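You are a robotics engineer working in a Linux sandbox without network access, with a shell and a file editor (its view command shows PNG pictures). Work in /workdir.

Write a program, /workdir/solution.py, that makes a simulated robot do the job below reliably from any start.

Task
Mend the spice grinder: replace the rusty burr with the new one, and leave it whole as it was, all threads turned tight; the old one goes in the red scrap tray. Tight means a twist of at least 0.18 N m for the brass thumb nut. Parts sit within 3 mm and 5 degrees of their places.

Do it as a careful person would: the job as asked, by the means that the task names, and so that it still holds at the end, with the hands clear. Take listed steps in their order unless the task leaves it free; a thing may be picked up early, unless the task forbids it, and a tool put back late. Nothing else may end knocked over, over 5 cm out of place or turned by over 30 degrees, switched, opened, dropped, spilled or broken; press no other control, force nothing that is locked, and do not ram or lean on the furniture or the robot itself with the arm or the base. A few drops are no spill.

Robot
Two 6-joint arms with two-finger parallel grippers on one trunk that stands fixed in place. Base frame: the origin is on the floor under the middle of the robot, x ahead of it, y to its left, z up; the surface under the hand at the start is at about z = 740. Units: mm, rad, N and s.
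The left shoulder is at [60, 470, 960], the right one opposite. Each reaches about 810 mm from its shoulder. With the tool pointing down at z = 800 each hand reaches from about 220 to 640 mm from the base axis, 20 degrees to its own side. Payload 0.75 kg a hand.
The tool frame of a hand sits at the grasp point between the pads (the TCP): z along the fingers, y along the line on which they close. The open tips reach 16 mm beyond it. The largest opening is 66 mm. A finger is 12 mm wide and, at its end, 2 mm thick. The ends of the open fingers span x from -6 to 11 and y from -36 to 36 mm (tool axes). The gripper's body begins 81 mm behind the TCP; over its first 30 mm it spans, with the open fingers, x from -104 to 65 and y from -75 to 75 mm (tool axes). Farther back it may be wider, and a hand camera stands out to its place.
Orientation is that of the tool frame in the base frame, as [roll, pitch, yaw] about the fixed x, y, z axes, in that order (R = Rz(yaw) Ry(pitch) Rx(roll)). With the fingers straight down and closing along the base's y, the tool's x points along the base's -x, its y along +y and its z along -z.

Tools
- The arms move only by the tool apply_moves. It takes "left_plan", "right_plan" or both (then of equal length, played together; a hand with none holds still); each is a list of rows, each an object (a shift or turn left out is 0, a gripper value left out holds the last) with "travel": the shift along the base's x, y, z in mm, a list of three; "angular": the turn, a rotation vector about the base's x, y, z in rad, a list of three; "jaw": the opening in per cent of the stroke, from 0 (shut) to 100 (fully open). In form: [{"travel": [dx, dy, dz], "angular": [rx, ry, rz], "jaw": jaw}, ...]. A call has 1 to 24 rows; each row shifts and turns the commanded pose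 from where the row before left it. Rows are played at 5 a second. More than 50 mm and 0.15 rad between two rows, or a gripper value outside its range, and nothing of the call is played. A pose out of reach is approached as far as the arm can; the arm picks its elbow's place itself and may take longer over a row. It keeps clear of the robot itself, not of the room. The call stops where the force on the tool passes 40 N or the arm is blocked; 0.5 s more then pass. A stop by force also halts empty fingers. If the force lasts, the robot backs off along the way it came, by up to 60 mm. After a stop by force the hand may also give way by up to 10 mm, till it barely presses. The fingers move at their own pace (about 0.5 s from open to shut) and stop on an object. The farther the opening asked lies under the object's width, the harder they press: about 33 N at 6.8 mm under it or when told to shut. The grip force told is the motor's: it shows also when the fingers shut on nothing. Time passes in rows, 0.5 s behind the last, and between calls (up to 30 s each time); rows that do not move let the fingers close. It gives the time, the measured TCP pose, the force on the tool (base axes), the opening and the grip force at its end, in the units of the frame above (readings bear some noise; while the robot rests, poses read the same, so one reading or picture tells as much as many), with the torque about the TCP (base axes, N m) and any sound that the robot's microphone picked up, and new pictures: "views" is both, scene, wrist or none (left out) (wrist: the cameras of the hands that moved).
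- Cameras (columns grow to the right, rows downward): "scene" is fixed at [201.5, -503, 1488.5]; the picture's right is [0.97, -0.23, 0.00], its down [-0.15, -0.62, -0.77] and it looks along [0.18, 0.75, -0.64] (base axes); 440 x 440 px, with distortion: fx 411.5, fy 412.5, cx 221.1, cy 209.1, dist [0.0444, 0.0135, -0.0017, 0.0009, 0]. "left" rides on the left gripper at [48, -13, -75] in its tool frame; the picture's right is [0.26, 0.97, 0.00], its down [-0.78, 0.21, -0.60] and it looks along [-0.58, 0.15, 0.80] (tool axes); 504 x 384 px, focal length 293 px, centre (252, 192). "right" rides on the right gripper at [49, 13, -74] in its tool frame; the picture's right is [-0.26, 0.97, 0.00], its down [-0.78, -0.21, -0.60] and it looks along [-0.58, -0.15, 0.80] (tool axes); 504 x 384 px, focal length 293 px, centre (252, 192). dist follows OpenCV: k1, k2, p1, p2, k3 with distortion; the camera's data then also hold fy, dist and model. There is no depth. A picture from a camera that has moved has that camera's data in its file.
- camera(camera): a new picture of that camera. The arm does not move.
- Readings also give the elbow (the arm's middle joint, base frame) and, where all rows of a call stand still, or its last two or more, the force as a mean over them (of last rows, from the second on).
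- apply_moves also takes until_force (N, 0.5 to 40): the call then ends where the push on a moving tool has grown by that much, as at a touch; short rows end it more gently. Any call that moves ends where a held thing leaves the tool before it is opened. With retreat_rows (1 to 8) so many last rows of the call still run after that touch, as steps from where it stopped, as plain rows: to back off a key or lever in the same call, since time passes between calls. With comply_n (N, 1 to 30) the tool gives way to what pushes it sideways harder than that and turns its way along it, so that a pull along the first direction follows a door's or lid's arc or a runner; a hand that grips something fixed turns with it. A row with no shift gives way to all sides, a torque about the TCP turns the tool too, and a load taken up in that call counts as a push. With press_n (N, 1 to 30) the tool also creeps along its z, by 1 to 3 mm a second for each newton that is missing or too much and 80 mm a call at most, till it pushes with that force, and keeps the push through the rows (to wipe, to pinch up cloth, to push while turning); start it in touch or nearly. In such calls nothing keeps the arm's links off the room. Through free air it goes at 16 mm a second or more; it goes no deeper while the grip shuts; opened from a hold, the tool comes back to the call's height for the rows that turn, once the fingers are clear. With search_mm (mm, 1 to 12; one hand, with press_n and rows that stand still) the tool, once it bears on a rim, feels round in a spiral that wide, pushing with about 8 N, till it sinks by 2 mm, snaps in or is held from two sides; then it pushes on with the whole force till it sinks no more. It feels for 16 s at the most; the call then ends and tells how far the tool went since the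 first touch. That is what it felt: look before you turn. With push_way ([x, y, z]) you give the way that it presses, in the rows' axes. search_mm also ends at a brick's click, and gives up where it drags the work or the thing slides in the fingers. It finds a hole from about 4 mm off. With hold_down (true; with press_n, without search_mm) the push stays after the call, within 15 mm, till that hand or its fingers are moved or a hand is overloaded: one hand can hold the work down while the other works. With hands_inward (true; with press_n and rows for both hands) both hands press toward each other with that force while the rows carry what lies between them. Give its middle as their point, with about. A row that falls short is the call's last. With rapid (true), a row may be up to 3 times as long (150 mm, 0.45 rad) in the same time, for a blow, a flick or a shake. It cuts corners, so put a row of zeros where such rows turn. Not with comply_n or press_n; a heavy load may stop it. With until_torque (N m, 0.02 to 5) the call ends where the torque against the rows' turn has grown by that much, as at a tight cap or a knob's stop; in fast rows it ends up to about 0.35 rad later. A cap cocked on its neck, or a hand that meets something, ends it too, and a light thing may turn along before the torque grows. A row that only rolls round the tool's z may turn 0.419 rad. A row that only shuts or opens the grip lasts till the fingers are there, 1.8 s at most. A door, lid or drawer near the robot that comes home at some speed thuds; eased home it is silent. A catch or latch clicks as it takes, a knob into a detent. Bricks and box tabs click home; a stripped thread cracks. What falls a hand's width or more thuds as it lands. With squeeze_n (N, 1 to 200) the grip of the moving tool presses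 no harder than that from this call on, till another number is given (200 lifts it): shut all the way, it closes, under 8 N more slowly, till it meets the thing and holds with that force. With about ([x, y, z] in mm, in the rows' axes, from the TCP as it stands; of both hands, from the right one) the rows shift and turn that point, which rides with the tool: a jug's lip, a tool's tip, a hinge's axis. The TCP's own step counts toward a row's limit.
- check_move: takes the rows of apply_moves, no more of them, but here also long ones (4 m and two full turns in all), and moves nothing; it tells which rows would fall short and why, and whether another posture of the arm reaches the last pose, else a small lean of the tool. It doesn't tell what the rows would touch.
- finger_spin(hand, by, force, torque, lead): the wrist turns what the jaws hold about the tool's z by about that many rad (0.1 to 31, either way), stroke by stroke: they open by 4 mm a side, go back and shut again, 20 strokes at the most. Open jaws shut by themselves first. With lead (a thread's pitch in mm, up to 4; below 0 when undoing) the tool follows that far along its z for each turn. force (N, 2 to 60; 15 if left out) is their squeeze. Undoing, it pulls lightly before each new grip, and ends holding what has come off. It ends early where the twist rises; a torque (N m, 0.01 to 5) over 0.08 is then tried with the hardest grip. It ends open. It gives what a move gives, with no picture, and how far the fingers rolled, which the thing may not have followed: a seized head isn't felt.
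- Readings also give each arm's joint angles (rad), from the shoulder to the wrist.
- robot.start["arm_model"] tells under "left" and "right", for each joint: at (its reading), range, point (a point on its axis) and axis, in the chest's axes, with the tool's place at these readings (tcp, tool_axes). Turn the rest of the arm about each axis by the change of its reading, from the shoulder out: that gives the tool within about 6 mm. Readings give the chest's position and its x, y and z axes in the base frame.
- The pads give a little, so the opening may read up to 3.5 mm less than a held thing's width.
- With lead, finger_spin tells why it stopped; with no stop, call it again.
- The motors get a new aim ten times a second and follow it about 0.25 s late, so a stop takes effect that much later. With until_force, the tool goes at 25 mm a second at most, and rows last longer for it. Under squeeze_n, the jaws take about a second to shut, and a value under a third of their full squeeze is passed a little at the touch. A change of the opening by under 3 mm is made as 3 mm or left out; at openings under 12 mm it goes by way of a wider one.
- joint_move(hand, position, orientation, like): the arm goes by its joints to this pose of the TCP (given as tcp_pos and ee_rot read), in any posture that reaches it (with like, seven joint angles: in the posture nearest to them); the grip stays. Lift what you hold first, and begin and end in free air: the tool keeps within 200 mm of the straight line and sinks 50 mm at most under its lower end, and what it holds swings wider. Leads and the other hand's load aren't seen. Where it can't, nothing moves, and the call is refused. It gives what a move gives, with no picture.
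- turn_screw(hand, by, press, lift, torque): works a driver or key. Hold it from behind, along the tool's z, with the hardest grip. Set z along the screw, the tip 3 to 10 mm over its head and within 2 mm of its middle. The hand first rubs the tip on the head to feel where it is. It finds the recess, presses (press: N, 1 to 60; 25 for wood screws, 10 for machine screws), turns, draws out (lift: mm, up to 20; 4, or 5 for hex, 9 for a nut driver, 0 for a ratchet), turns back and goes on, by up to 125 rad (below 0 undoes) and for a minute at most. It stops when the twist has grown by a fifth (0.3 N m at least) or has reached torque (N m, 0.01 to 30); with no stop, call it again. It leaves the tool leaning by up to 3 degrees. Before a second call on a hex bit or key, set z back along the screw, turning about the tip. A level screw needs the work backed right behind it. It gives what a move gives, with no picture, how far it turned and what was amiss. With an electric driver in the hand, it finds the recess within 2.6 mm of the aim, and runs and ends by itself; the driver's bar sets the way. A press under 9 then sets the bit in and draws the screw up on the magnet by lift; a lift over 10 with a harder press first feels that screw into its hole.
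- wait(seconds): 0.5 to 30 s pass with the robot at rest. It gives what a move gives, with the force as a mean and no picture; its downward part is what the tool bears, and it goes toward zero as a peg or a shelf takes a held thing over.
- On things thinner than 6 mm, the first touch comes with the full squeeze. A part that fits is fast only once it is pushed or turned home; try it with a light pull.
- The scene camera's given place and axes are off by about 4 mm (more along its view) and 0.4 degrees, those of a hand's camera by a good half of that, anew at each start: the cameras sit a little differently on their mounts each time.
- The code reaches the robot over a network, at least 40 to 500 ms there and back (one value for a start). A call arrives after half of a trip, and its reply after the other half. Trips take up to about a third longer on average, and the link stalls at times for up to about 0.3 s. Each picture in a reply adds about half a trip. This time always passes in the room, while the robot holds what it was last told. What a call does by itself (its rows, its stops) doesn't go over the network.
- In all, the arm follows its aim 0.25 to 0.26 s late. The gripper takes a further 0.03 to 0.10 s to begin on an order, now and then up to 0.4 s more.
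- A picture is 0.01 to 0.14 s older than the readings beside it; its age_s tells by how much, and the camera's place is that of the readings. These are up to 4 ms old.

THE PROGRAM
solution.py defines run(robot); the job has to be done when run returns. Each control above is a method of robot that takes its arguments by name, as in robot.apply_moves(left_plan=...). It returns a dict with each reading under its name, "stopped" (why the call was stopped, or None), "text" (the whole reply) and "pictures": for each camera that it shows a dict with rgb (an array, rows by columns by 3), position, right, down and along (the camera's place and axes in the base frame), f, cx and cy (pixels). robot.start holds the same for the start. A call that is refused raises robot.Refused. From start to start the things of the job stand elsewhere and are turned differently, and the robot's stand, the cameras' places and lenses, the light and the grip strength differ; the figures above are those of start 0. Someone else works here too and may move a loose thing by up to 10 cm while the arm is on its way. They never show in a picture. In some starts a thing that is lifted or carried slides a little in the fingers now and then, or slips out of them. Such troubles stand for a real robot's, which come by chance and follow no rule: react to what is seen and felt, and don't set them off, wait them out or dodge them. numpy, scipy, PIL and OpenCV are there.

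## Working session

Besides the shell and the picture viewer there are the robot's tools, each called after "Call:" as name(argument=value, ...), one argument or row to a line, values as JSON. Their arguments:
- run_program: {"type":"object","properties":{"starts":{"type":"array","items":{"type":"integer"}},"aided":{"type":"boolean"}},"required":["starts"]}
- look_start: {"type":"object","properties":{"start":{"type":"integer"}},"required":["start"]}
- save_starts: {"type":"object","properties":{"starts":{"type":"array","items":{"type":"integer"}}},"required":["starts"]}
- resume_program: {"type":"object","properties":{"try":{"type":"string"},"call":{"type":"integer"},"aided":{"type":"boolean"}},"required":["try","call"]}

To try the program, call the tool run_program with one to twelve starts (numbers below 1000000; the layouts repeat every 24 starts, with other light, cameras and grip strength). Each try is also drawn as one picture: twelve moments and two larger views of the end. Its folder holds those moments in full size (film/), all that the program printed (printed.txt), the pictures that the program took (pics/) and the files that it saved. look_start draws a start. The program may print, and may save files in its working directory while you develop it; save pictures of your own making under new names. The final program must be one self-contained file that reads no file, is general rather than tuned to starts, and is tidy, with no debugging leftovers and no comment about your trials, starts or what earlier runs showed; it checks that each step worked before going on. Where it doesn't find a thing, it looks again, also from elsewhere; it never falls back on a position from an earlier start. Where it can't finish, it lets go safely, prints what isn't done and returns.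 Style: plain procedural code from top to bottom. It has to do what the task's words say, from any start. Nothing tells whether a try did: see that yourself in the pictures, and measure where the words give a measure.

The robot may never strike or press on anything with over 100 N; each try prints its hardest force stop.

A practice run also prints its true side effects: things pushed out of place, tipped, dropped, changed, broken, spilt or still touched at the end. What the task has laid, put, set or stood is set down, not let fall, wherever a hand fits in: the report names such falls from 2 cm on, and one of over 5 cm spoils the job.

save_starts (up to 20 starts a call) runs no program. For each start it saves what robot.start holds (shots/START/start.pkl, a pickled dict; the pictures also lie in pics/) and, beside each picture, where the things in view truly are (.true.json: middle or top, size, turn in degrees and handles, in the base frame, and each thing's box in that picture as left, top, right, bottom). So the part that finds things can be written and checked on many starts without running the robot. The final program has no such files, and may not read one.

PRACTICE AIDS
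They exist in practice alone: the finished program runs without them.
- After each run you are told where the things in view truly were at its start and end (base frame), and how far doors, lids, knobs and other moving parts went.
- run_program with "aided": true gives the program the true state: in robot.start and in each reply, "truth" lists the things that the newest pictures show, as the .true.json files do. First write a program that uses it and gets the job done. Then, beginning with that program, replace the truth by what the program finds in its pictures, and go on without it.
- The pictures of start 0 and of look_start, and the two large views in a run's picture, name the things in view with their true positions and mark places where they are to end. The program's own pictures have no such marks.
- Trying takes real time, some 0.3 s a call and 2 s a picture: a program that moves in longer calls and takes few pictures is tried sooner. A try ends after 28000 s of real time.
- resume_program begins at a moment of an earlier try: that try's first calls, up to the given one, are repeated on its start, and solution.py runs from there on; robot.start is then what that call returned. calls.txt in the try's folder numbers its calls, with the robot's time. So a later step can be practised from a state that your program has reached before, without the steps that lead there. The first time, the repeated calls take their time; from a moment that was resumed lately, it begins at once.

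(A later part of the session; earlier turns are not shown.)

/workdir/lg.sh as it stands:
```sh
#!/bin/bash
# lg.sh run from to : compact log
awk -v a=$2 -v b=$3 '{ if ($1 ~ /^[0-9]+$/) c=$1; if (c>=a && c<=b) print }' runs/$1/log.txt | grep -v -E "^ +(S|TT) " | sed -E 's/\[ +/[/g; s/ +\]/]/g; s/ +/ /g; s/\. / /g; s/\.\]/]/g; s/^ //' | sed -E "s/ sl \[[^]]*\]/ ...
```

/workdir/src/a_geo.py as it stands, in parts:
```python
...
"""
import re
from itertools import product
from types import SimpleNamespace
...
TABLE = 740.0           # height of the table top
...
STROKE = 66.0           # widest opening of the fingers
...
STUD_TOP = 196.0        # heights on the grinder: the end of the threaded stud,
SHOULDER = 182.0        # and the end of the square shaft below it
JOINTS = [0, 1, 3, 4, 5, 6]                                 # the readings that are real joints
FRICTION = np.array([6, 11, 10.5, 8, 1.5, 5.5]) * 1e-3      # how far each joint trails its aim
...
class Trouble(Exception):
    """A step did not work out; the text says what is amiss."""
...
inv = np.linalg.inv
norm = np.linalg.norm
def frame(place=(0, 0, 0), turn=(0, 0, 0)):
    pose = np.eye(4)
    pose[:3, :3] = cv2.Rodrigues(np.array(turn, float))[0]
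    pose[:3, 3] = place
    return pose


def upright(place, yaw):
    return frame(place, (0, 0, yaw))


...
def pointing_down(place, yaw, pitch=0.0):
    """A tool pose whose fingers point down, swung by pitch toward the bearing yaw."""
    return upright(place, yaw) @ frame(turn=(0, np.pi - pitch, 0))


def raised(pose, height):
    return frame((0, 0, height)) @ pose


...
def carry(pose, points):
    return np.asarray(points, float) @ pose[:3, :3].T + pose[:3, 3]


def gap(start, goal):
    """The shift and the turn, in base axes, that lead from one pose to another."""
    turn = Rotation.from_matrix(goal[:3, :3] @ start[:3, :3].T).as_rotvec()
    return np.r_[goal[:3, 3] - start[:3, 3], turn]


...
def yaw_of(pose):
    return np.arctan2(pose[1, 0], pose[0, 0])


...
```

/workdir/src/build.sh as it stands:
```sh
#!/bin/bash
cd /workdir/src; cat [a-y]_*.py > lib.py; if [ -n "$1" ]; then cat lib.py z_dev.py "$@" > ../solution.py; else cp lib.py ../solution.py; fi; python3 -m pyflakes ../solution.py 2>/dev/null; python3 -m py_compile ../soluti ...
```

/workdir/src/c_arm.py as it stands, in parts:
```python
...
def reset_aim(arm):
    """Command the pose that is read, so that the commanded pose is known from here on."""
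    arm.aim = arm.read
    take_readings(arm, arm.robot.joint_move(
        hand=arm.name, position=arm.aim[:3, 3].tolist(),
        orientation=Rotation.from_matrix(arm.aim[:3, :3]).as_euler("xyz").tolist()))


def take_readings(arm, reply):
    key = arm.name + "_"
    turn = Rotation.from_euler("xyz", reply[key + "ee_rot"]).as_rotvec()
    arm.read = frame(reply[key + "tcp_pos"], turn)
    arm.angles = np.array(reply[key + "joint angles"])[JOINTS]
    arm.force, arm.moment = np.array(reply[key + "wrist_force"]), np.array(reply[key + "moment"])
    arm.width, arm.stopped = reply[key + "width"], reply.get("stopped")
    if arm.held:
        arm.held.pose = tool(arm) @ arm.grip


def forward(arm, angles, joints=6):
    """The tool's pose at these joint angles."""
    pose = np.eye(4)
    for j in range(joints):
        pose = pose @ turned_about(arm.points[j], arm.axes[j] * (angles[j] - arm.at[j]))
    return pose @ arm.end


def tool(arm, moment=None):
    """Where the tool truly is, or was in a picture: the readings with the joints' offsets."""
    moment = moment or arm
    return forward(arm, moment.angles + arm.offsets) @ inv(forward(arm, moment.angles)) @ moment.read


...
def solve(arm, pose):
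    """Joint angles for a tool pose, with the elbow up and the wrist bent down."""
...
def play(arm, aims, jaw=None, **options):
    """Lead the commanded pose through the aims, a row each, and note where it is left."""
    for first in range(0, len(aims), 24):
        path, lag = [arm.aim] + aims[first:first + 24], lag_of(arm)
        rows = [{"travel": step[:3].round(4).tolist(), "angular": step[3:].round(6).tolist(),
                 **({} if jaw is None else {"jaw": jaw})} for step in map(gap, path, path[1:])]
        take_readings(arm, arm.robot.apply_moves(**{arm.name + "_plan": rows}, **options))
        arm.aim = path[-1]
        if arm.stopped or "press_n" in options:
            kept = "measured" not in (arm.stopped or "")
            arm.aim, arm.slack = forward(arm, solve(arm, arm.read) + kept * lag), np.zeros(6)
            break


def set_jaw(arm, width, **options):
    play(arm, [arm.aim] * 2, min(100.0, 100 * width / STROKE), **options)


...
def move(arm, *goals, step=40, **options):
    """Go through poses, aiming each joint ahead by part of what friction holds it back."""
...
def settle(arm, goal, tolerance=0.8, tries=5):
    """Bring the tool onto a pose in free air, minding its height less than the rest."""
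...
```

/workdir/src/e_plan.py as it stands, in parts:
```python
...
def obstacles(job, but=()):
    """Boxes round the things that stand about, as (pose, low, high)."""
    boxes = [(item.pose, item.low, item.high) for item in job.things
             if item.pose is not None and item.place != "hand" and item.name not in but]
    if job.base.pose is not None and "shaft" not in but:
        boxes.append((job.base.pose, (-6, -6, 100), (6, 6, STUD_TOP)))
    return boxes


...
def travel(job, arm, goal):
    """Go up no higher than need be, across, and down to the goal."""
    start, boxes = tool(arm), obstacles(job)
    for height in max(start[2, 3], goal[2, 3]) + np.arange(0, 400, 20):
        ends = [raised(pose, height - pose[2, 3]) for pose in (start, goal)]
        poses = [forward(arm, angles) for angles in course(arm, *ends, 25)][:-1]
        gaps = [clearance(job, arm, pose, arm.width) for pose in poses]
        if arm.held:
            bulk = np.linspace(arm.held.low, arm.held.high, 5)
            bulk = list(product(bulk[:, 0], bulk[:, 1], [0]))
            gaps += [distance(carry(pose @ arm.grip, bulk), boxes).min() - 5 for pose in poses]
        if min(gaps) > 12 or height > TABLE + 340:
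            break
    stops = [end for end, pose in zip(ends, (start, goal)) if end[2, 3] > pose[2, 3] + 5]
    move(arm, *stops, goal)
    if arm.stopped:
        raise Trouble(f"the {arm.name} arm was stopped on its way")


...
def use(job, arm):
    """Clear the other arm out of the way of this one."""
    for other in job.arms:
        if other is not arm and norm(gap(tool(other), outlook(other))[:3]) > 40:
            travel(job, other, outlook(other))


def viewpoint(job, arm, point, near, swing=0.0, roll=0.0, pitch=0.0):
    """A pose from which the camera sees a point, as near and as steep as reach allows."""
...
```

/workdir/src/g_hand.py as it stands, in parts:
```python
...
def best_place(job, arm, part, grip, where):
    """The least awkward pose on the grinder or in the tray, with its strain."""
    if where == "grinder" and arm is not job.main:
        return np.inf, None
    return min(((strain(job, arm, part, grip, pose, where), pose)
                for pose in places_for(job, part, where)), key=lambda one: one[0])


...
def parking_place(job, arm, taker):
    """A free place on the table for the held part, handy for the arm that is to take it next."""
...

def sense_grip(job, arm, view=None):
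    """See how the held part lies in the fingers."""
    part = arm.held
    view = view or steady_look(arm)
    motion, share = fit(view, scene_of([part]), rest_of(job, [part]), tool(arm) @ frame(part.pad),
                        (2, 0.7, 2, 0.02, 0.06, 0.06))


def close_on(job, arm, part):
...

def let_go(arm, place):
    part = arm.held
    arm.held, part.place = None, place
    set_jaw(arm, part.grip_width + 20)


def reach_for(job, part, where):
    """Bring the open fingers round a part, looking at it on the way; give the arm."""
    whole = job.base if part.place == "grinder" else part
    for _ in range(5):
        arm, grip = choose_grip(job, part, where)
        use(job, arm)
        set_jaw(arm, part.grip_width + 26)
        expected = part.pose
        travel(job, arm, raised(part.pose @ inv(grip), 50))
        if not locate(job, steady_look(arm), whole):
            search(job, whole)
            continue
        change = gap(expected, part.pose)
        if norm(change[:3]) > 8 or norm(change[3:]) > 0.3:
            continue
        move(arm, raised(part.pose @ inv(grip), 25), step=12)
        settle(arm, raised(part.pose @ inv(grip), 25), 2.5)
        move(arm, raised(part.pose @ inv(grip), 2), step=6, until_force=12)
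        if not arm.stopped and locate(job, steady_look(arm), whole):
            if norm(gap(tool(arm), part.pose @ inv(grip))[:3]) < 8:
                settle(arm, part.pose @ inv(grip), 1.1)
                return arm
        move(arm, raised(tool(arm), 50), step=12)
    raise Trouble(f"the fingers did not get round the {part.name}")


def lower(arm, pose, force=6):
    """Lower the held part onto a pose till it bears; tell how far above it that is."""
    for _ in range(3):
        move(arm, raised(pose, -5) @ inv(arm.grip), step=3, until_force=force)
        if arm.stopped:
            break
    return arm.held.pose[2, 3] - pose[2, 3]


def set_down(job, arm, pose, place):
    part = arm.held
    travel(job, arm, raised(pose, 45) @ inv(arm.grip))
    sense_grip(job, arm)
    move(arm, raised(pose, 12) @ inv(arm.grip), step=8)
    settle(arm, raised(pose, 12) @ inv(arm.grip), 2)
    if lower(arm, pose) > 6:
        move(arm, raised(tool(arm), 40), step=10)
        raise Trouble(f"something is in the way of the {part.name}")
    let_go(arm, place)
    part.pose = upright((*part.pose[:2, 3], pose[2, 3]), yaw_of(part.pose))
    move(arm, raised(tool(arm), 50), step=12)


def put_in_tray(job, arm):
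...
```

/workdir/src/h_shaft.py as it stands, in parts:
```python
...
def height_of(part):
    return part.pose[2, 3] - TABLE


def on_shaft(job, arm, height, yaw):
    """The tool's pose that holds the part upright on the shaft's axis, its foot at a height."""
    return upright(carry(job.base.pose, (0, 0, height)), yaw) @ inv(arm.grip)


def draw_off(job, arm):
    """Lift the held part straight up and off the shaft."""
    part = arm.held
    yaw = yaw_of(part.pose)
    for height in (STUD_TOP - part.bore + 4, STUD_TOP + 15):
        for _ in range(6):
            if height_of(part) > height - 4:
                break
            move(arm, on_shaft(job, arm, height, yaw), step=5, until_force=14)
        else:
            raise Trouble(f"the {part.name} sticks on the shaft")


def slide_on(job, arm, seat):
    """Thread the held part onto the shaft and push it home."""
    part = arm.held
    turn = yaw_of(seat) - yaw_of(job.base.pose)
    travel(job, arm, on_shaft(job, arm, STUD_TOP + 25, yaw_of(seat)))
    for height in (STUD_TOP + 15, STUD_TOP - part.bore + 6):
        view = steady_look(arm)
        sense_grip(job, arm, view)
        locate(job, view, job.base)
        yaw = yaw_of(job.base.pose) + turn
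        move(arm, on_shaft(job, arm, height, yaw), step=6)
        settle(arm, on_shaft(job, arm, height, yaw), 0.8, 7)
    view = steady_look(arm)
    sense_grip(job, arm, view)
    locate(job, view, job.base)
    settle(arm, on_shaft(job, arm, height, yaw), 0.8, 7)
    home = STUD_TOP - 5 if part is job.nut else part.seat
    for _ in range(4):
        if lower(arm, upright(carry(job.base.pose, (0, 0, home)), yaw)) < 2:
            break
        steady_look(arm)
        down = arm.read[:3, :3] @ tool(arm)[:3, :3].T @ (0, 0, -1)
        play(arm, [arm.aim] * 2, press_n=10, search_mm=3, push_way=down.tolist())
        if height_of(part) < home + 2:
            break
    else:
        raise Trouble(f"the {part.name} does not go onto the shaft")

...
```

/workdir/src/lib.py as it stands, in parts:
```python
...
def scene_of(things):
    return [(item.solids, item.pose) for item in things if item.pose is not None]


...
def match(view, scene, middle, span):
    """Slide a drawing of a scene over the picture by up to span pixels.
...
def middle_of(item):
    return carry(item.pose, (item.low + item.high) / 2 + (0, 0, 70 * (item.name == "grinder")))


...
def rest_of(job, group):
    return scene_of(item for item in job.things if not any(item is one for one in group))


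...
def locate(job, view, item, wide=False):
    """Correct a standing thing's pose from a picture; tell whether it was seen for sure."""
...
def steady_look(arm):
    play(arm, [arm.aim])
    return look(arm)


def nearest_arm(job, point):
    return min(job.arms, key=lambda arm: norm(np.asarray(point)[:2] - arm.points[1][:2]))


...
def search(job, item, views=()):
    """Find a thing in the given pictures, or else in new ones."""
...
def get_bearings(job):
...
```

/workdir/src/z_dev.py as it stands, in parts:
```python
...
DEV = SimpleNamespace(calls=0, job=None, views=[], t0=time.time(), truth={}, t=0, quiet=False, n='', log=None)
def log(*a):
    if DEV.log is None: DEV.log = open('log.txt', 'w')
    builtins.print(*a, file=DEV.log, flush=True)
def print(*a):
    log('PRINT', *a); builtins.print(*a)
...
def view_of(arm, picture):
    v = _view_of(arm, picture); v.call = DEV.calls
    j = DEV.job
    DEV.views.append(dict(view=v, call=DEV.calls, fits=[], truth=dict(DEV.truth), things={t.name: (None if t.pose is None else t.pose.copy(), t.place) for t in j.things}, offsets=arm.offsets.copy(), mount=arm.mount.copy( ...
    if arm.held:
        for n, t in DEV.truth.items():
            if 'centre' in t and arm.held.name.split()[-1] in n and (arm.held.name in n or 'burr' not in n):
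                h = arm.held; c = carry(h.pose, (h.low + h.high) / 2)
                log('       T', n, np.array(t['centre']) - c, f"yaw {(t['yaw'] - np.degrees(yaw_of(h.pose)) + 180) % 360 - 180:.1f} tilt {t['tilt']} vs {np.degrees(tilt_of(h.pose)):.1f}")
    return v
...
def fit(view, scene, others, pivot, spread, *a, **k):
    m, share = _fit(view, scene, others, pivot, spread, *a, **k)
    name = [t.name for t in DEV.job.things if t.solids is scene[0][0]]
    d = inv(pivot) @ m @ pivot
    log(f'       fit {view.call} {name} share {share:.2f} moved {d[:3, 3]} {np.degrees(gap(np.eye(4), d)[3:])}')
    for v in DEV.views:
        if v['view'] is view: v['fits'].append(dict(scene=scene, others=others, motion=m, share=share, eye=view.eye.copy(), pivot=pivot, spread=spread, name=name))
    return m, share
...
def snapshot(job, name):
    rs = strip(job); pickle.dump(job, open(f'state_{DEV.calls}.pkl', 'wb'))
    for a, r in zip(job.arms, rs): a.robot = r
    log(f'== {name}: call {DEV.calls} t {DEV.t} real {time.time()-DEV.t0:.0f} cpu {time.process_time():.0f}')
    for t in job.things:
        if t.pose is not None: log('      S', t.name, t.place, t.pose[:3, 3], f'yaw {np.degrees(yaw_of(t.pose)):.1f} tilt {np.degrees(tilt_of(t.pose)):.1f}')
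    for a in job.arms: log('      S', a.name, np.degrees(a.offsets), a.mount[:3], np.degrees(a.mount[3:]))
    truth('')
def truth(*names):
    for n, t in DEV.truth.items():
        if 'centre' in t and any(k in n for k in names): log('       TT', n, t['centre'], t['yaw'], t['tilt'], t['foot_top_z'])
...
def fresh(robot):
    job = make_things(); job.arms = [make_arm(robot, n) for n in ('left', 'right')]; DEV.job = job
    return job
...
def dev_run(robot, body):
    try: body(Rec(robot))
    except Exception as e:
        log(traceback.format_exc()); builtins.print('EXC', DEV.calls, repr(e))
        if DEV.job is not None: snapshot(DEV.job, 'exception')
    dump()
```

```bash
cd /workdir && grep -H "left the tool" runs/0*/log.txt | cut -c1-160; for r in 019_start0 019_start3 016_start3; do c=$(grep -m1 "left the tool" runs/$r/log.txt | awk '{print $2}'); echo "== $r $c"; ./lg.sh $r $((c-9)) $((c+1)) 170 | grep -v "^fit"; done; ./lg.sh 019_start1 225 262 170 | grep -v "^fit" | tail -22
```

```text
runs/016_start3/log.txt:   STOP 256 stopped in row 5 (left hand): the held thing left the tool; the commanded pose is now the measured one
runs/016_start3/log.txt:   STOP 395 stopped in row 13 (left hand): the held thing left the tool; the commanded pose is now the measured one
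runs/019_start0/log.txt:   STOP 148 stopped in row 9 (left hand): the held thing left the tool; the commanded pose is now the measured one
runs/019_start1/log.txt:   STOP 207 stopped in row 2 (left hand): the held thing left the tool; the commanded pose is now the measured one
runs/019_start3/log.txt:   STOP 149 stopped in row 5 (left hand): the held thing left the tool; the commanded pose is now the measured one
== 019_start0 148
139 252.4 l roll/unscrew [359.1 89.5 946] q5 2.59 w 27.0 F [0.5 -0.9 4.8] M [-1 1 -1] rel [0.5 0.4 190.3] [-0.5 -0.4 69.5]
140 254.4 l unscrew/deliver [358.7 90.5 952] q5 2.60 w 26.9 F [-0.6 0.7 0] M [4 1 0] rel [-0 -0.8 196.2] [-1.1 -0.3 70.1]
141 255.4 l steady_look/sense_grip [358.8 90.4 952.1] q5 2.60 w 26.9 F [-0.7 1.6 -0.4] M [5 -4 -4] rel [0 -0.6 196.3] [-1 -0.4 70.1]
T brass thumb nut [3.2 0.1 -6] yaw 144.0 tilt 0 vs 1.1
== hold thumb nut: call 142 t 255.4 real 248 cpu 30
143 257.1 l draw_off/deliver [359.4 91.3 960.1] q5 2.61 w 26.9 F [0.1 -0.5 -2.3] M [-3 1 -4] rel [-1.2 -0.8 204.4] [-0.8 0.4 70.2]
144 258.2 l draw_off/deliver [357.9 89.5 968.6] q5 2.61 w 26.9 F [1.1 -1 -1.7] M [1 -2 3] rel [1.4 -0.3 212.9] [0.1 -0.4 70.4]
145 259.1 l steady_look/sense_grip [357.9 89.4 968.9] q5 2.61 w 26.9 F [0.6 -0.2 -1.7] M [0 -3 5] rel [1.4 -0.3 213.2] [0.1 -0.4 70.4]
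T brass thumb nut [3 -0.7 -5.8] yaw 143.8 tilt 1 vs 0.4
STOP 148 stopped in row 9 (left hand): the held thing left the tool; the commanded pose is now the measured one
TEXT 148 heard: thud
148 267.9 l travel/set_down [416.6 248.4 891.6] q5 -0.02 w 0.0 F [0.9 0.3 0.9] M [1 3 0] 
Traceback (most recent call last):
File "solution.py", line 1340, in dev_run
try: body(Rec(robot))
~~~~^^^^^^^^^^^^
File "solution.py", line 1372, in body
deliver(job, part, where)
~~~~~~~^^^^^^^^^^^^^^^^^^
File "solution.py", line 1365, in deliver
set_down(job, arm, parking_place(job, arm, taker), 'table')
~~~~~~~~^^^^^^^^^^^^^^^^^^^^^^^^^^^^^^^^^^^^^^^^^^^^^^^^^^^
File "solution.py", line 1133, in set_down
travel(job, arm, raised(pose, 45) @ inv(arm.grip))
~~~~~~^^^^^^^^^^^^^^^^^^^^^^^^^^^^^^^^^^^^^^^^^^^^
File "solution.py", line 703, in travel
raise Trouble(f"the {arm.name} arm was stopped on its way")
<run_path>.Trouble: the left arm was stopped on its way

== exception: call 148 t 267.9 real 262 cpu 30
== 019_start3 149
140 241.6 l set_jaw/close_on [449 245.5 948.4] q5 -2.60 w 26.6 F [1.5 -1.1 0] M [-12 -4 0] 
141 244.9 l roll/unscrew [448.7 245.8 948.8] q5 2.60 w 26.6 F [2.6 -0.9 0.7] M [1 4 -3] rel [0.6 -0.4 190.3] [-0.2 -0.3 60.6]
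142 246.3 l unscrew/deliver [448.4 246.3 954.8] q5 2.61 w 26.6 F [0 0.3 -1.1] M [-1 -2 -4] rel [0.3 -1.2 196.4] [-0.8 -0.2 61]
143 247.2 l steady_look/sense_grip [448.4 246.2 955] q5 2.61 w 26.6 F [0.5 -0.6 -1.3] M [2 3 -1] rel [0.4 -1.1 196.6] [-0.7 -0.3 61]
T brass thumb nut [-4.7 0.3 -0.2] yaw 150.9 tilt 1 vs 0.7
== hold thumb nut: call 144 t 247.2 real 224 cpu 28
145 248.6 l draw_off/deliver [448.6 245.9 967.6] q5 2.61 w 26.6 F [0.2 -0.1 -1.7] M [-2 -1 -1] rel [0.5 -0.6 209.1] [-0.4 -0.3 61.1]
146 249.4 l steady_look/sense_grip [448.7 245.8 968.1] q5 2.61 w 26.6 F [-0.3 -0.2 -2.7] M [-4 -2 -4] rel [0.5 -0.5 209.6] [-0.4 -0.3 61.1]
T brass thumb nut [-5 -0.3 -0.3] yaw 150.8 tilt 1 vs 0.4
STOP 149 stopped in row 5 (left hand): the held thing left the tool; the commanded pose is now the measured one
TEXT 149 heard: thud
149 256.8 l travel/set_down [474.9 411.8 1010.4] q5 -0.02 w 0.0 F [3.2 0 0.4] M [5 5 2] 
Traceback (most recent call last):
File "solution.py", line 1340, in dev_run
try: body(Rec(robot))
~~~~^^^^^^^^^^^^
File "solution.py", line 1372, in body
deliver(job, part, where)
~~~~~~~^^^^^^^^^^^^^^^^^^
File "solution.py", line 1365, in deliver
set_down(job, arm, parking_place(job, arm, taker), 'table')
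~~~~~~~~^^^^^^^^^^^^^^^^^^^^^^^^^^^^^^^^^^^^^^^^^^^^^^^^^^^
File "solution.py", line 1133, in set_down
travel(job, arm, raised(pose, 45) @ inv(arm.grip))
~~~~~~^^^^^^^^^^^^^^^^^^^^^^^^^^^^^^^^^^^^^^^^^^^^
File "solution.py", line 703, in travel
raise Trouble(f"the {arm.name} arm was stopped on its way")
<run_path>.Trouble: the left arm was stopped on its way

== exception: call 149 t 256.8 real 235 cpu 29
== 016_start3 256
247 393.1 l roll/regrip_nut [450.4 247.8 947.6] q5 -2.57 w 45.6 F [1.3 -0.4 -0.4] M [0 -3 5] 
248 393.9 l steady_look/regrip_nut [450.3 247.7 947.7] q5 -2.57 w 45.6 F [1.3 -0.8 -0.1] M [2 0 7] 
250 396.9 l nudge/settle [448.5 243.8 949.9] q5 -2.57 w 45.6 F [2.4 -1.5 0.2] M [2 2 -3] 
251 398.1 l nudge/settle [447.8 244.5 951.1] q5 -2.57 w 45.6 F [3.5 -2.1 -0.3] M [0 -1 -10] 
252 399.3 l nudge/settle [447.3 244.7 951] q5 -2.57 w 45.6 F [0.9 -1.2 -0.6] M [1 1 -3] 
253 400.5 l nudge/settle [447.2 245 951.1] q5 -2.56 w 45.6 F [-0.2 0.6 0.4] M [2 2 -4] 
254 401.7 l nudge/settle [446.9 244.7 953.6] q5 -2.56 w 45.6 F [-2.6 0.9 0] M [1 -2 -2] 
255 403.6 l set_jaw/close_on [448.2 245.1 953.7] q5 -2.56 w 25.4 F [-2.3 0.2 0] M [-3 3 4] 
STOP 256 stopped in row 5 (left hand): the held thing left the tool; the commanded pose is now the measured one
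256 405.5 l roll/unscrew [455.2 260.9 955.6] q5 -0.74 w 0.0 F [-0.3 -0.2 -0.5] M [0 1 3] rel [-17.9 -4.4 193.2] [-1.5 2 -132]
257 406.7 l unscrew/deliver [453.5 261.4 959.3] q5 -0.75 w 0.0 F [-0.3 -0.2 -1.7] M [-1 -5 -2] rel [-17.3 -6.4 196.9] [-2.2 1.7 -132.2]
231 471.2 l steady_look/survey [455.5 278.8 1087.2] q5 0.02 w 44.0 F [-2.6 1.4 -1.8] M [0 -1 1] 
233 473.9 l travel/survey [500.5 448.1 1085.9] q5 0.02 w 44.0 F [-3.8 -0.6 -1.2] M [0 -2 3] 
234 475.1 l steady_look/survey [500.7 448.1 1086] q5 0.02 w 44.0 F [-3 -0.3 -2.2] M [1 -3 0] 
236 478.6 l travel/use [362.2 468.9 1132.5] q5 0.03 w 44.0 F [1.4 -0.7 2.1] M [-1 -3 -1] 
237 482.6 r travel/survey [240.6 -68.1 1083.3] q5 -0.07 w 65.9 F [1.4 3.3 1.3] M [-4 3 -1] 
238 483.8 r steady_look/survey [240.4 -68.3 1083.3] q5 -0.07 w 65.9 F [1.1 3 1.5] M [-2 2 -2] 
240 486.4 r travel/survey [365 -155.6 1091.5] q5 -0.08 w 65.9 F [-2 -2.8 -1.7] M [-1 2 -3] 
241 487.5 r steady_look/survey [364.9 -155.5 1091.6] q5 -0.08 w 65.9 F [-1.5 -1.7 -0.9] M [0 -4 -2] 
243 490.0 r travel/survey [456.6 -280.8 1088.1] q5 -0.07 w 65.9 F [-2.7 -0.8 -2.3] M [1 0 5] 
244 491.1 r steady_look/survey [456.9 -280.6 1088.3] q5 -0.07 w 65.9 F [-3.5 -1.7 -1.1] M [2 -2 4] 
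246 493.8 r travel/survey [499.2 -445.6 1087] q5 -0.07 w 65.9 F [-3.3 0 -0.9] M [-3 -2 2] 
247 495.0 r steady_look/survey [499.5 -445.3 1086.9] q5 -0.07 w 65.9 F [-3 0.5 -2.1] M [-5 0 -1] 
249 503.9 r travel/use [362.8 -470.8 1133.3] q5 -0.07 w 65.9 F [1.7 0.8 0.7] M [0 -3 0] 
250 507.9 l travel/inspect [378.7 100 1029.9] q5 0.00 w 44.0 F [2.8 -2.7 -0.2] M [-1 5 5] 
251 509.1 l steady_look/inspect [378.4 100.4 1029.8] q5 0.00 w 44.0 F [2 -1.6 0.7] M [4 3 5] 
253 512.4 l set_jaw/reach_for [378.3 100.8 1030] q5 0.00 w 44.0 F [2.1 -2.4 0.9] M [2 4 6] 
254 516.0 l travel/reach_for [423.2 39.4 924.3] q5 -0.08 w 44.0 F [1.5 -1 3.8] M [6 9 -2] 
255 517.2 l steady_look/reach_for [423.2 39.4 924.4] q5 -0.08 w 44.0 F [1.4 -1.1 2.7] M [2 11 0] 
257 522.1 l travel/survey [244.6 65.5 1090.8] q5 0.02 w 44.0 F [-0.1 -2.9 0.8] M [-5 3 -3] 
258 523.3 l steady_look/survey [244.6 65.9 1090.7] q5 0.02 w 44.0 F [1.6 -4.4 1.1] M [-1 -3 -4] 
260 525.8 l travel/survey [364.5 156.4 1091.2] q5 0.02 w 44.0 F [-1.8 1.9 -1.3] M [-4 -1 3] 
261 527.0 l steady_look/survey [364.6 156.1 1091.8] q5 0.02 w 44.0 F [-1.7 1.8 -1.8] M [-3 0 0] 
```

```bash
cd /workdir && ./lg.sh 019_start1 190 209 190; echo; ./lg.sh 019_start10 196 218 190 | grep -v "^fit"; ./lg.sh 016_start3 388 396 170 | grep -v "^fit"
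```

```text
190 401.2 l travel/reach_for [419.7 36.6 967.6] q5 1.32 w 46.6 F [-0.4 -0.8 0.2] M [3 1 1] 
191 402.4 l steady_look/reach_for [419.7 36.7 967.4] q5 1.32 w 46.6 F [0 -0.6 0.5] M [3 0 -4] 
fit 192 ['grinder'] share 0.69 moved [-0.3 -0.8 0.2] [0.1 -0 0.9]
193 404.8 l reach_for/deliver [420.8 38.8 936] q5 1.37 w 46.6 F [-0.1 0.4 1] M [0 7 0] 
194 406.4 l nudge/settle [422.9 40.5 935.2] q5 1.37 w 46.6 F [0.2 0.2 0.7] M [1 3 -3] 
195 408.3 l reach_for/deliver [422.5 40.8 912.9] q5 1.39 w 46.6 F [-1.1 0.9 0.8] M [1 1 0] 
196 409.5 l steady_look/reach_for [422.5 41.1 912.2] q5 1.39 w 46.6 F [-1.5 1 0.2] M [-1 -3 -4] 
fit 197 ['grinder'] share 0.66 moved [-0.2 0 -0.5] [-0 0.1 -0.3]
198 411.9 l nudge/settle [422.5 40.6 911.7] q5 1.39 w 46.6 F [0.7 0.6 0.1] M [5 -2 -1] 
199 413.5 l nudge/settle [422.6 40.5 907.6] q5 1.39 w 46.6 F [1.8 -2.5 1.2] M [-4 -2 -5] 
200 415.1 l nudge/settle [422.1 41.3 909.4] q5 1.39 w 46.6 F [-0.1 0.7 -1.8] M [-1 -1 0] 
201 416.6 l nudge/settle [423 39.6 912.7] q5 1.39 w 46.6 F [-0.7 0.1 -0.9] M [-3 -5 2] 
202 418.2 l set_jaw/close_on [423.3 39.2 913] q5 1.38 w 20.0 F [0.3 -1.9 -0.7] M [-1 -1 4] 
203 419.4 l steady_look/sense_grip [423.3 39.3 913.1] q5 1.38 w 20.0 F [1.3 -1.2 0.2] M [1 1 5] rel [0.5 0 100.1] [-0 -0 -0]
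T copper hopper [3.1 0.9 0.4] yaw -0.3 tilt 0 vs 0.1
fit 204 ['hopper'] share 0.85 moved [-0.5 -0.3 -0.4] [-1.9 -1.7 1.5]
== hold hopper: call 204 t 419.4 real 376 cpu 46
205 423.0 l draw_off/deliver [423.1 41.2 944] q5 1.36 w 5.2 F [0 2.8 -13.2] M [-24 -20 5] rel [-2.1 -0 131] [-0.4 0.6 0.6]
206 424.5 l draw_off/deliver [423.1 40.5 949.6] q5 1.34 w 5.5 F [-0.5 1.4 -20.7] M [-15 -8 -1] rel [-1.7 -0.5 136.6] [-0.5 0.8 0]
STOP 207 stopped in row 2 (left hand): the held thing left the tool; the commanded pose is now the measured one
207 426.4 l draw_off/deliver [423 39.4 965] q5 1.35 w 0.0 F [-2.5 3.4 -0.9] M [-5 -1 0] rel [0.7 0.9 152] [1 -0.4 -0.2]
208 429.8 l draw_off/deliver [422.2 38.4 1023.1] q5 1.28 w 0.0 F [-1.4 3 -0.9] M [-2 -4 5] rel [2.6 -1.1 210.1] [0.4 -1.3 -0.3]
209 431.0 l steady_look/sense_grip [422.3 38.4 1023.1] q5 1.28 w 0.0 F [-1.7 2.5 -1.8] M [-3 -1 0] rel [2.7 -1 210.1] [0.4 -1.3 -0.3]
T copper hopper [2.6 1.5 -109.6] yaw -0.0 tilt 0 vs 1.3
fit 210 ['hopper'] share 0.22 moved [-0.8 0 -3.5] [3.2 6.6 2.5]

196 333.8 l travel/set_down [374.7 647.5 864.8] q5 -0.08 w 20.0 F [-0.1 -0.3 -0.7] M [0 1 0] 
197 334.6 l steady_look/sense_grip [375.3 647.8 863.1] q5 -0.08 w 20.0 F [0.9 0.7 -1.6] M [-5 5 0] 
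T copper hopper [-0.1 -0.1 -0.1] yaw 0.6 tilt 1 vs 1.0
199 336.5 l set_down/deliver [371.5 641.2 828.4] q5 -0.06 w 20.0 F [0.4 1.5 -1.7] M [-2 0 -2] 
STOP 200 stopped in row 7 (left hand): the force on the tool changed by as much as was asked; the commanded pose now lies on the row's line, as far along as the tool got
200 338.6 l lower/set_down [371.9 641.3 813.4] q5 -0.06 w 20.0 F [-0.1 -0.1 1.2] M [-5 -19 0] 
201 339.8 l set_jaw/let_go [371.8 641.2 813.5] q5 -0.06 w 40.0 F [0.7 -0.6 0.5] M [-1 -4 -2] 
202 341.4 l set_down/deliver [371 641.2 861.2] q5 -0.06 w 40.0 F [-1.4 -0.5 -2.2] M [-1 1 -4] 
== put hopper: call 202 t 341.4 real 335 cpu 35
203 342.8 l set_jaw/reach_for [372.4 641.8 863.6] q5 -0.06 w 44.0 F [0.2 0.8 -0.7] M [0 2 0] 
204 347.2 l travel/reach_for [413.5 192.3 923.1] q5 -0.04 w 44.0 F [-0.4 0.4 1] M [-2 -1 1] 
205 348.0 l steady_look/reach_for [413.3 192.5 922.6] q5 -0.04 w 44.0 F [0.3 -0.5 0.6] M [2 1 6] 
207 349.4 l reach_for/deliver [418.6 193.8 898.7] q5 -0.04 w 44.0 F [-1.7 1 0.1] M [-1 2 1] 
208 350.6 l nudge/settle [421.4 192.2 898.7] q5 -0.04 w 44.0 F [0.3 0.1 0.4] M [0 0 -3] 
209 352.4 l reach_for/deliver [420.6 192.8 878.7] q5 -0.04 w 44.0 F [0.8 -1.3 1.5] M [3 5 1] 
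210 353.2 l steady_look/reach_for [420.6 192.8 878.4] q5 -0.04 w 44.0 F [-0.2 -0.2 1.1] M [2 2 3] 
212 354.7 l nudge/settle [421 193.4 875.3] q5 -0.04 w 44.0 F [1 0.8 -0.6] M [-1 0 5] 
213 356.0 l nudge/settle [420.1 192.9 874] q5 -0.05 w 44.0 F [0.5 -0.2 0.5] M [4 2 -1] 
214 357.7 l set_jaw/close_on [419.7 192.4 874] q5 -0.05 w 17.0 F [0 0.1 -0.4] M [-2 -10 0] 
215 358.5 l steady_look/sense_grip [419.7 192.4 874] q5 -0.05 w 17.0 F [-0.2 0.3 -0.1] M [-4 -13 2] rel [0.2 -0 100] [0 -0 -0]
T rusty burr [-1.2 -0.5 -0.1] yaw 0.5 tilt 0 vs 0.1
== hold rusty burr: call 216 t 358.5 real 348 cpu 36
217 363.8 l draw_off/deliver [418.9 192.4 967.7] q5 -0.05 w 17.0 F [0.4 0.6 -2.6] M [-2 -5 -2] rel [0.1 -1.3 193.7] [-0.7 0.3 -0]
218 364.9 l draw_off/deliver [419.2 191.5 974.7] q5 -0.05 w 17.0 F [-0.8 -0.6 -2.5] M [4 -6 -1] rel [1 -0.3 200.7] [-0.1 -0.1 -0]
388 584.8 l steady_look/sense_grip [450.6 244.1 874.9] q5 -0.10 w 16.6 F [1.7 -2 0.5] M [3 4 0] rel [-0.3 0 100] [0 -0 0]
T rusty burr [-3.9 0.2 -0.1] yaw 1.7 tilt 0 vs 0.2
== hold rusty burr: call 389 t 584.8 real 523 cpu 58
390 589.5 l draw_off/deliver [454.6 241.6 964] q5 -0.09 w 16.6 F [-2 -0.9 -2.8] M [-8 -3 3] rel [0.3 2 194.4] [-0.5 0.6 -0.4]
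391 590.6 l draw_off/deliver [456.3 245.8 970.6] q5 -0.08 w 16.6 F [2.4 -0.9 -1.9] M [2 -3 -4] rel [-3.7 1.6 201] [0.2 0.1 0.6]
392 591.8 l draw_off/deliver [451.7 244.2 978.7] q5 -0.07 w 16.6 F [0 0.7 -1.8] M [-3 -5 -2] rel [0.2 -1.6 209.1] [-0 0.1 1.1]
393 592.6 l steady_look/sense_grip [451.7 244.1 979.1] q5 -0.07 w 16.6 F [0.8 0.4 -1.6] M [-1 -3 -3] rel [0.2 -1.5 209.5] [-0 0.1 1.1]
T rusty burr [-2.8 0.7 -4.5] yaw 0.6 tilt 3 vs 0.2
STOP 395 stopped in row 13 (left hand): the held thing left the tool; the commanded pose is now the measured one
TEXT 395 heard: thud
395 596.1 l travel/set_down [378 -4.5 842.7] q5 0.63 w 0.0 F [0.9 -1.6 -0.1] M [2 2 4] 
Traceback (most recent call last):
File "solution.py", line 1321, in dev_run
try: body(Rec(robot))
~~~~^^^^^^^^^^^^
File "solution.py", line 1353, in body
deliver(job, part, where)
~~~~~~~^^^^^^^^^^^^^^^^^^
File "solution.py", line 1346, in deliver
set_down(job, arm, parking_place(job, arm, taker), 'table')
~~~~~~~~^^^^^^^^^^^^^^^^^^^^^^^^^^^^^^^^^^^^^^^^^^^^^^^^^^^
File "solution.py", line 1120, in set_down
travel(job, arm, raised(pose, 45) @ inv(arm.grip))
~~~~~~^^^^^^^^^^^^^^^^^^^^^^^^^^^^^^^^^^^^^^^^^^^^
File "solution.py", line 684, in travel
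raise Trouble(f"the {arm.name} arm was stopped on its way")
<run_path>.Trouble: the left arm was stopped on its way

== exception: call 395 t 596.1 real 533 cpu 59
```

```bash
cd /workdir/src && cp -r /workdir/src /workdir/src_v1 && python3 - <<'EOF'
import re
def sub(path, old, new):
    s = open(path).read(); assert s.count(old) == 1, (path, old, s.count(old)); open(path, 'w').write(s.replace(old, new))
sub('a_geo.py', 'import re\n', '')
sub('c_arm.py', '''    arm.aim = arm.read
    take_readings(arm, arm.robot.joint_move(
        hand=arm.name, position=arm.aim[:3, 3].tolist(),
''', '''    arm.aim, arm.slack = arm.read, np.zeros(6)
    take_readings(arm, arm.robot.joint_move(
        hand=arm.name, position=arm.aim[:3, 3].tolist(), like=arm.posture,
''')
sub('c_arm.py', '''    arm.angles = np.array(reply[key + "joint angles"])[JOINTS]
''', '''    arm.posture = list(reply[key + "joint angles"])
    arm.angles = np.array(arm.posture)[JOINTS]
''')
sub('c_arm.py', '''        if arm.stopped or "press_n" in options:
            kept = "measured" not in (arm.stopped or "")
            arm.aim, arm.slack = forward(arm, solve(arm, arm.read) + kept * lag), np.zeros(6)
            break
''', '''        if arm.stopped or "press_n" in options:
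            arm.aim, arm.slack = forward(arm, solve(arm, arm.read) + lag), np.zeros(6)
        if arm.held and (arm.width < arm.held.grip_width - 8
                         or "left the tool" in (arm.stopped or "")):
            part, arm.held, part.place = arm.held, None, "lost"
            raise Trouble(f"the {part.name} slipped out of the fingers")
        if arm.stopped:
            break
''')
sub('c_arm.py', '''def set_jaw(arm, width, **options):
    play(arm, [arm.aim] * 2, min(100.0, 100 * width / STROKE), **options)
''', '''def set_jaw(arm, width, rise=0.0):
    play(arm, [arm.aim, raised(arm.aim, rise)], min(100.0, 100 * width / STROKE))
''')
sub('e_plan.py', 'item.place != "hand" and', 'item.place not in ("hand", "lost")\n             and')
sub('e_plan.py', '''            bulk = np.linspace(arm.held.low, arm.held.high, 5)
            bulk = list(product(bulk[:, 0], bulk[:, 1], [0]))
''', '''            bulk = list(product(*np.linspace(arm.held.low, arm.held.high, 5).T))
''')
sub('g_hand.py', '''def let_go(arm, place):
    part = arm.held
    arm.held, part.place = None, place
    set_jaw(arm, part.grip_width + 20)
''', '''def let_go(arm, place, rise=4):
    """Open the fingers, taking back the push with which the part was set down."""
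    part = arm.held
    arm.held, part.place = None, place
    set_jaw(arm, part.grip_width + 20, rise)
''')
sub('g_hand.py', '''def lower(arm, pose, force=6):
    """Lower the held part onto a pose till it bears; tell how far above it that is."""
    for _ in range(3):
        move(arm, raised(pose, -5) @ inv(arm.grip), step=3, until_force=force)
        if arm.stopped:
            break
''', '''def lower(arm, pose):
    """Lower the held part onto a pose till it bears; tell how far above it that is."""
    for depth in (5, 11):
        move(arm, raised(pose, -depth) @ inv(arm.grip), step=3, until_force=6)
        if arm.stopped or arm.held.pose[2, 3] > pose[2, 3] - depth + 3:
            break
''')
sub('g_hand.py', '''        travel(job, arm, raised(part.pose @ inv(grip), 50))
        if not locate''', '''        travel(job, arm, raised(part.pose @ inv(grip), 56))
        reset_aim(arm)
        if not locate''')
s = open('h_shaft.py').read()
s = s[:s.index('def draw_off')] + '''def draw_off(job, arm):
    """Lift the held part straight up and off the shaft."""
    part = arm.held
    yaw = yaw_of(part.pose)
    for height in (STUD_TOP - part.bore + 4, STUD_TOP + 20):
        for _ in range(6):
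            if height_of(part) > height - 4:
                break
            move(arm, on_shaft(job, arm, height, yaw), step=5, until_force=14)
        else:
            lower(arm, raised(job.base.pose, part.seat) @ upright((0, 0, 0), yaw - yaw_of(job.base.pose)))
            let_go(arm, "lost")
            raise Trouble(f"the {part.name} sticks on the shaft")


def slide_on(job, arm, seat):
    """Thread the held part onto the shaft and push it home; tell whether it went."""
    part = arm.held
    turn = yaw_of(seat) - yaw_of(job.base.pose)
    travel(job, arm, on_shaft(job, arm, STUD_TOP + 30, yaw_of(seat)))
    entry = STUD_TOP - part.bore
    for height in (STUD_TOP + 15, entry + 6, entry + 6):
        view = steady_look(arm)
        sense_grip(job, arm, view)
        if not locate(job, view, job.base) and height > entry + 6:
            search(job, job.base)
            return False
        yaw = yaw_of(job.base.pose) + turn
        settle(arm, on_shaft(job, arm, height, yaw), 0.8, 7)
    home = STUD_TOP - 5 if part is job.nut else part.seat
    for _ in range(4):
        if lower(arm, upright(carry(job.base.pose, (0, 0, home)), yaw)) < 2:
            return True
        sense_grip(job, arm, steady_look(arm))
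        if height_of(part) > home + 2:
            down = arm.read[:3, :3] @ tool(arm)[:3, :3].T @ (0, 0, -1)
            play(arm, [arm.aim] * 2, press_n=10, search_mm=3, push_way=down.tolist())
        if height_of(part) < home + 2:
            return True
    draw_off(job, arm)
    return False


def read_shaft(job, view, part):
    """Measure how high and how turned a part sits on the shaft; tell whether it is seen there."""
    yaw = yaw_of(part.pose) - yaw_of(job.base.pose)
    part.place, part.pose = "grinder", job.base.pose @ upright((0, 0, part.seat), yaw)
    locate(job, view, job.base)
    tries = []
    for height in {part.seat, part.seat + 6, part.seat + 11, max(part.seat, SHOULDER - part.bore)}:
        pose = job.base.pose @ upright((0, 0, height), yaw)
        motion, share = fit(view, [(part.solids, pose)], rest_of(job, [part]), pose,
                            (0.5, 0.5, 2, 0.01, 0.1 if part is job.crank else 0.01, 0.1))
        score = match(view, [(part.solids, motion @ pose)], pose[:3, 3], 1)[1]
        tries.append((share, motion @ pose))
    share, pose = max(tries, key=lambda one: one[0])
    part.pose = upright(carry(job.base.pose, (0, 0, pose[2, 3] - TABLE)), yaw_of(pose))
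    return share > 0.3


def roll(arm, angle, pace=0.41, **options):
    """Turn the tool about its own axis; angles above zero screw in."""
    turns = np.linspace(0, angle, int(abs(angle) / pace) + 2)[1:]
    play(arm, [arm.aim @ frame(turn=(0, 0, turn)) for turn in turns], **options)


def regrip_nut(job, arm, wrist, height):
    """Open, swing the wrist to an angle, centre the fingers on the nut and close again."""
    nut = job.nut
    if arm.held:
        let_go(arm, "grinder", 0)
    roll(arm, arm.angles[5] - wrist)
    nut.pose = raised(job.base.pose, height)
    locate(job, steady_look(arm), job.base)
    place = carry(nut.pose, (0, 0, nut.grip_height))
    settle(arm, pointing_down(place, yaw_of(tool(arm)) + np.pi) @ frame(-np.array(nut.pad)), 1.3)
    close_on(job, arm, nut)


def unscrew(job, arm):
    """Turn the nut till it can be lifted."""
    nut, height = job.nut, height_of(job.nut)
    for _ in range(15):
        regrip_nut(job, arm, -SWING / 2, height)
        roll(arm, -SWING)
        height = min(height + PITCH * SWING / (2 * np.pi), NUT_FREE)
        if height > NUT_FREE - 1.2:
            rest = tool(arm)
            move(arm, raised(rest, 7), step=2)
            if tool(arm)[2, 3] > rest[2, 3] + 3.5:
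                return
            move(arm, raised(rest, -2), step=2)
    let_go(arm, "grinder", 0)
    raise Trouble("the thumb nut does not come off")


def tighten(job, arm):
    """Run the nut down its thread, then turn it on in small steps till its twist is felt."""
    height = NUT_FREE
    for _ in range(16):
        regrip_nut(job, arm, SWING / 2, height)
        roll(arm, SWING, 0.41 if height > job.nut.seat + 2 else 0.17, until_torque=0.2)
        height = max(height - PITCH * (SWING / 2 - arm.angles[5]) / (2 * np.pi), job.nut.seat)
        if arm.stopped or arm.moment[2] > 0.2:
            twists = []
            for _ in range(6):
                roll(arm, 0.05)
                twists.append(arm.moment[2])
                if len(twists) > 1 and min(twists[-2:]) > TWIST:
                    return
    let_go(arm, "grinder", 0)
    raise Trouble("the thumb nut does not get tight")


def mount(job, arm):
    """Put the held part in its seat, if it is held fit for that, and see that it sits right."""
    part = arm.held
    cost, seat = best_place(job, arm, part, arm.grip, "grinder")
    if cost > 6:
        return
    turn = inv(job.base.pose) @ seat
    if not slide_on(job, arm, seat):
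        return
    if part is job.nut:
        tighten(job, arm)
    let_go(arm, "grinder", 0 if part is job.nut else 4)
    move(arm, raised(tool(arm), 45), step=12)
    seen = read_shaft(job, steady_look(arm), part)
    error = gap(job.base.pose @ turn, part.pose)
    move(arm, raised(tool(arm), max(0, TABLE + STUD_TOP + 40 - tool(arm)[2, 3])), step=15)
    if not seen or abs(error[2]) > 3.5 or (part is not job.nut and abs(error[5]) > 0.07):
        print(f"the {part.name} does not sit right", seen, error)
    part.pose = job.base.pose @ turn
'''
open('h_shaft.py', 'w').write(s)
sub('a_geo.py', '''SHOULDER = 182.0        # and the end of the square shaft below it
''', '''SHOULDER = 182.0        # the end of the square shaft below it,
NUT_FREE = 190.3        # and where the nut's thread lets go
PITCH = 1.0             # of that thread
SWING = 5.2             # how far the wrist turns the nut in one stroke
TWIST = 0.32            # N m read on the nut when it is tight, the wrist's friction included
''')
open('i_job.py', 'w').write('''# ---------------------------------------------------------------- the job

def find_lost(job, part):
    """Look for a part that has slipped: on the shaft if it was over it, else on the table."""
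    last = part.pose[:3, 3]
    if norm(last[:2] - job.base.pose[:2, 3]) < 20:
        travel(job, job.main, viewpoint(job, job.main, middle_of(job.base), 130))
        if read_shaft(job, steady_look(job.main), part):
            return
    part.pose, part.place = None, "table"
    arm, views = nearest_arm(job, last), []
    use(job, arm)
    for swing, roll_ in ((0, 0), (0, 1.4), (0, -1.4)):
        pose = viewpoint(job, arm, np.r_[last[:2], TABLE], 260, swing, roll_)
        if pose is not None:
            travel(job, arm, pose)
            views.append(steady_look(arm))
    search(job, part, views)


def take(job, part, where):
    """Grip a part and lift it clear."""
    if part.place == "lost":
        find_lost(job, part)
    arm = reach_for(job, part, where)
    mounted = part.place == "grinder"
    if mounted and part is job.nut:
        unscrew(job, arm)
    else:
        close_on(job, arm, part)
    sense_grip(job, arm, steady_look(arm))
    if mounted:
        draw_off(job, arm)
    else:
        move(arm, raised(tool(arm), 30), step=10)


def put(job, arm, where):
    """Put the held part where it belongs, or else on the table to be taken anew."""
    if where == "tray":
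        put_in_tray(job, arm)
    if where == "grinder":
        mount(job, arm)
    if arm.held:
        taker = nearest_arm(job, job.tray.pose[:3, 3]) if where == "tray" else job.main
        set_down(job, arm, parking_place(job, arm, taker), "table")


def back_off(job):
    """Raise the hands that are down among the things."""
    for arm in job.arms:
        if not arm.held and arm.width < 30:
            set_jaw(arm, 40)
        height = tool(arm)[2, 3]
        if height < TABLE + 250:
            move(arm, raised(tool(arm), min(110, TABLE + 260 - height)), step=15)


def deliver(job, part, where):
    """Bring a part to the table, the tray or the grinder, starting over after a mishap."""
    for _ in range(10):
        try:
            if part.place != "hand":
                take(job, part, where)
            put(job, next(arm for arm in job.arms if arm.held), where)
            if part.place == where:
                return
        except Trouble as trouble:
            print(f"{trouble}; trying again")
            back_off(job)
    raise Trouble(f"the {part.name} could not be brought to the {where}")


''')
s = open('g_hand.py').read()
s = s.replace("def sense_grip(job, arm, view=None):", "def sense_grip(job, arm, view):").replace("    view = view or steady_look(arm)\n", "").replace("    sense_grip(job, arm)\n", "    sense_grip(job, arm, steady_look(arm))\n")
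s = s.replace("    motion, share = fit(view, scene_of([part]), rest_of(job, [part]), tool(arm) @ frame(part.pad),\n                        (2, 0.7, 2, 0.02, 0.06, 0.06))\n", "")
open('g_hand.py', 'w').write(s)
open('h_shaft.py', 'a').write('\n\n')

# harness
sub('z_dev.py', '''                log('       T', n, np.array(t['centre']) - c, f"yaw''', '''                b = DEV.truth.get('spice grinder base'); off = np.r_[np.array(b['centre'][:2]) - j.base.pose[:2, 3], 0]
                DEV.err = np.array(t['centre']) - c - off; DEV.views[-1]['err'] = DEV.err; DEV.views[-1]['grip'] = arm.grip.copy(); DEV.views[-1]['held'] = h.name
                log('       T', n, DEV.err, 'tool', DEV.err @ tool(arm)[:3, :3], f"yaw''')
open('x2.py', 'w').write('''
class Quit(Exception): pass
def sense_grip(job, arm, view):
    if abs(DEV.err[2]) > 2.5 and arm.held is not job.crank or abs(DEV.err[2]) > 12:
        log('   SLIDE', arm.held.name, DEV.err)
        if arm.held is not job.crank:
            arm.grip = inv(tool(arm)) @ raised(arm.held.pose, DEV.err[2]); arm.held.pose = tool(arm) @ arm.grip
_find_lost = find_lost
def find_lost(job, part):
    snapshot(job, 'lost ' + part.name); log('   LOST at', part.pose[:3, 3] - job.base.pose[:3, 3])
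    try: _find_lost(job, part)
    except Trouble as e:
        snapshot(job, 'notfound'); raise Quit(str(e))
    snapshot(job, 'found ' + part.name)
    t = [t for n, t in DEV.truth.items() if part.name in n][0]
    builtins.print('found', DEV.calls, part.name, part.place, part.pose[:3, 3], t['centre'], t['tilt'])
    if t['tilt'] > 20: raise Quit('lying')
def body(robot):
    job = fresh(robot); get_bearings(job); snapshot(job, 'bearings')
    for part, where in ((job.nut, 'table'), (job.crank, 'table'), (job.hopper, 'table'), (job.old, 'tray'), (job.new, 'grinder'), (job.hopper, 'grinder'), (job.crank, 'grinder'), (job.nut, 'grinder')):
        deliver(job, part, where); snapshot(job, 'done ' + part.name)
    use(job, None)
def run(robot): dev_run(robot, body)
''')
EOF
./build.sh x2.py; grep -n "part, arm.held, part.place" c_arm.py
```

```text
122:            part, arm.held, part.place = arm.held, None, "lost"
```

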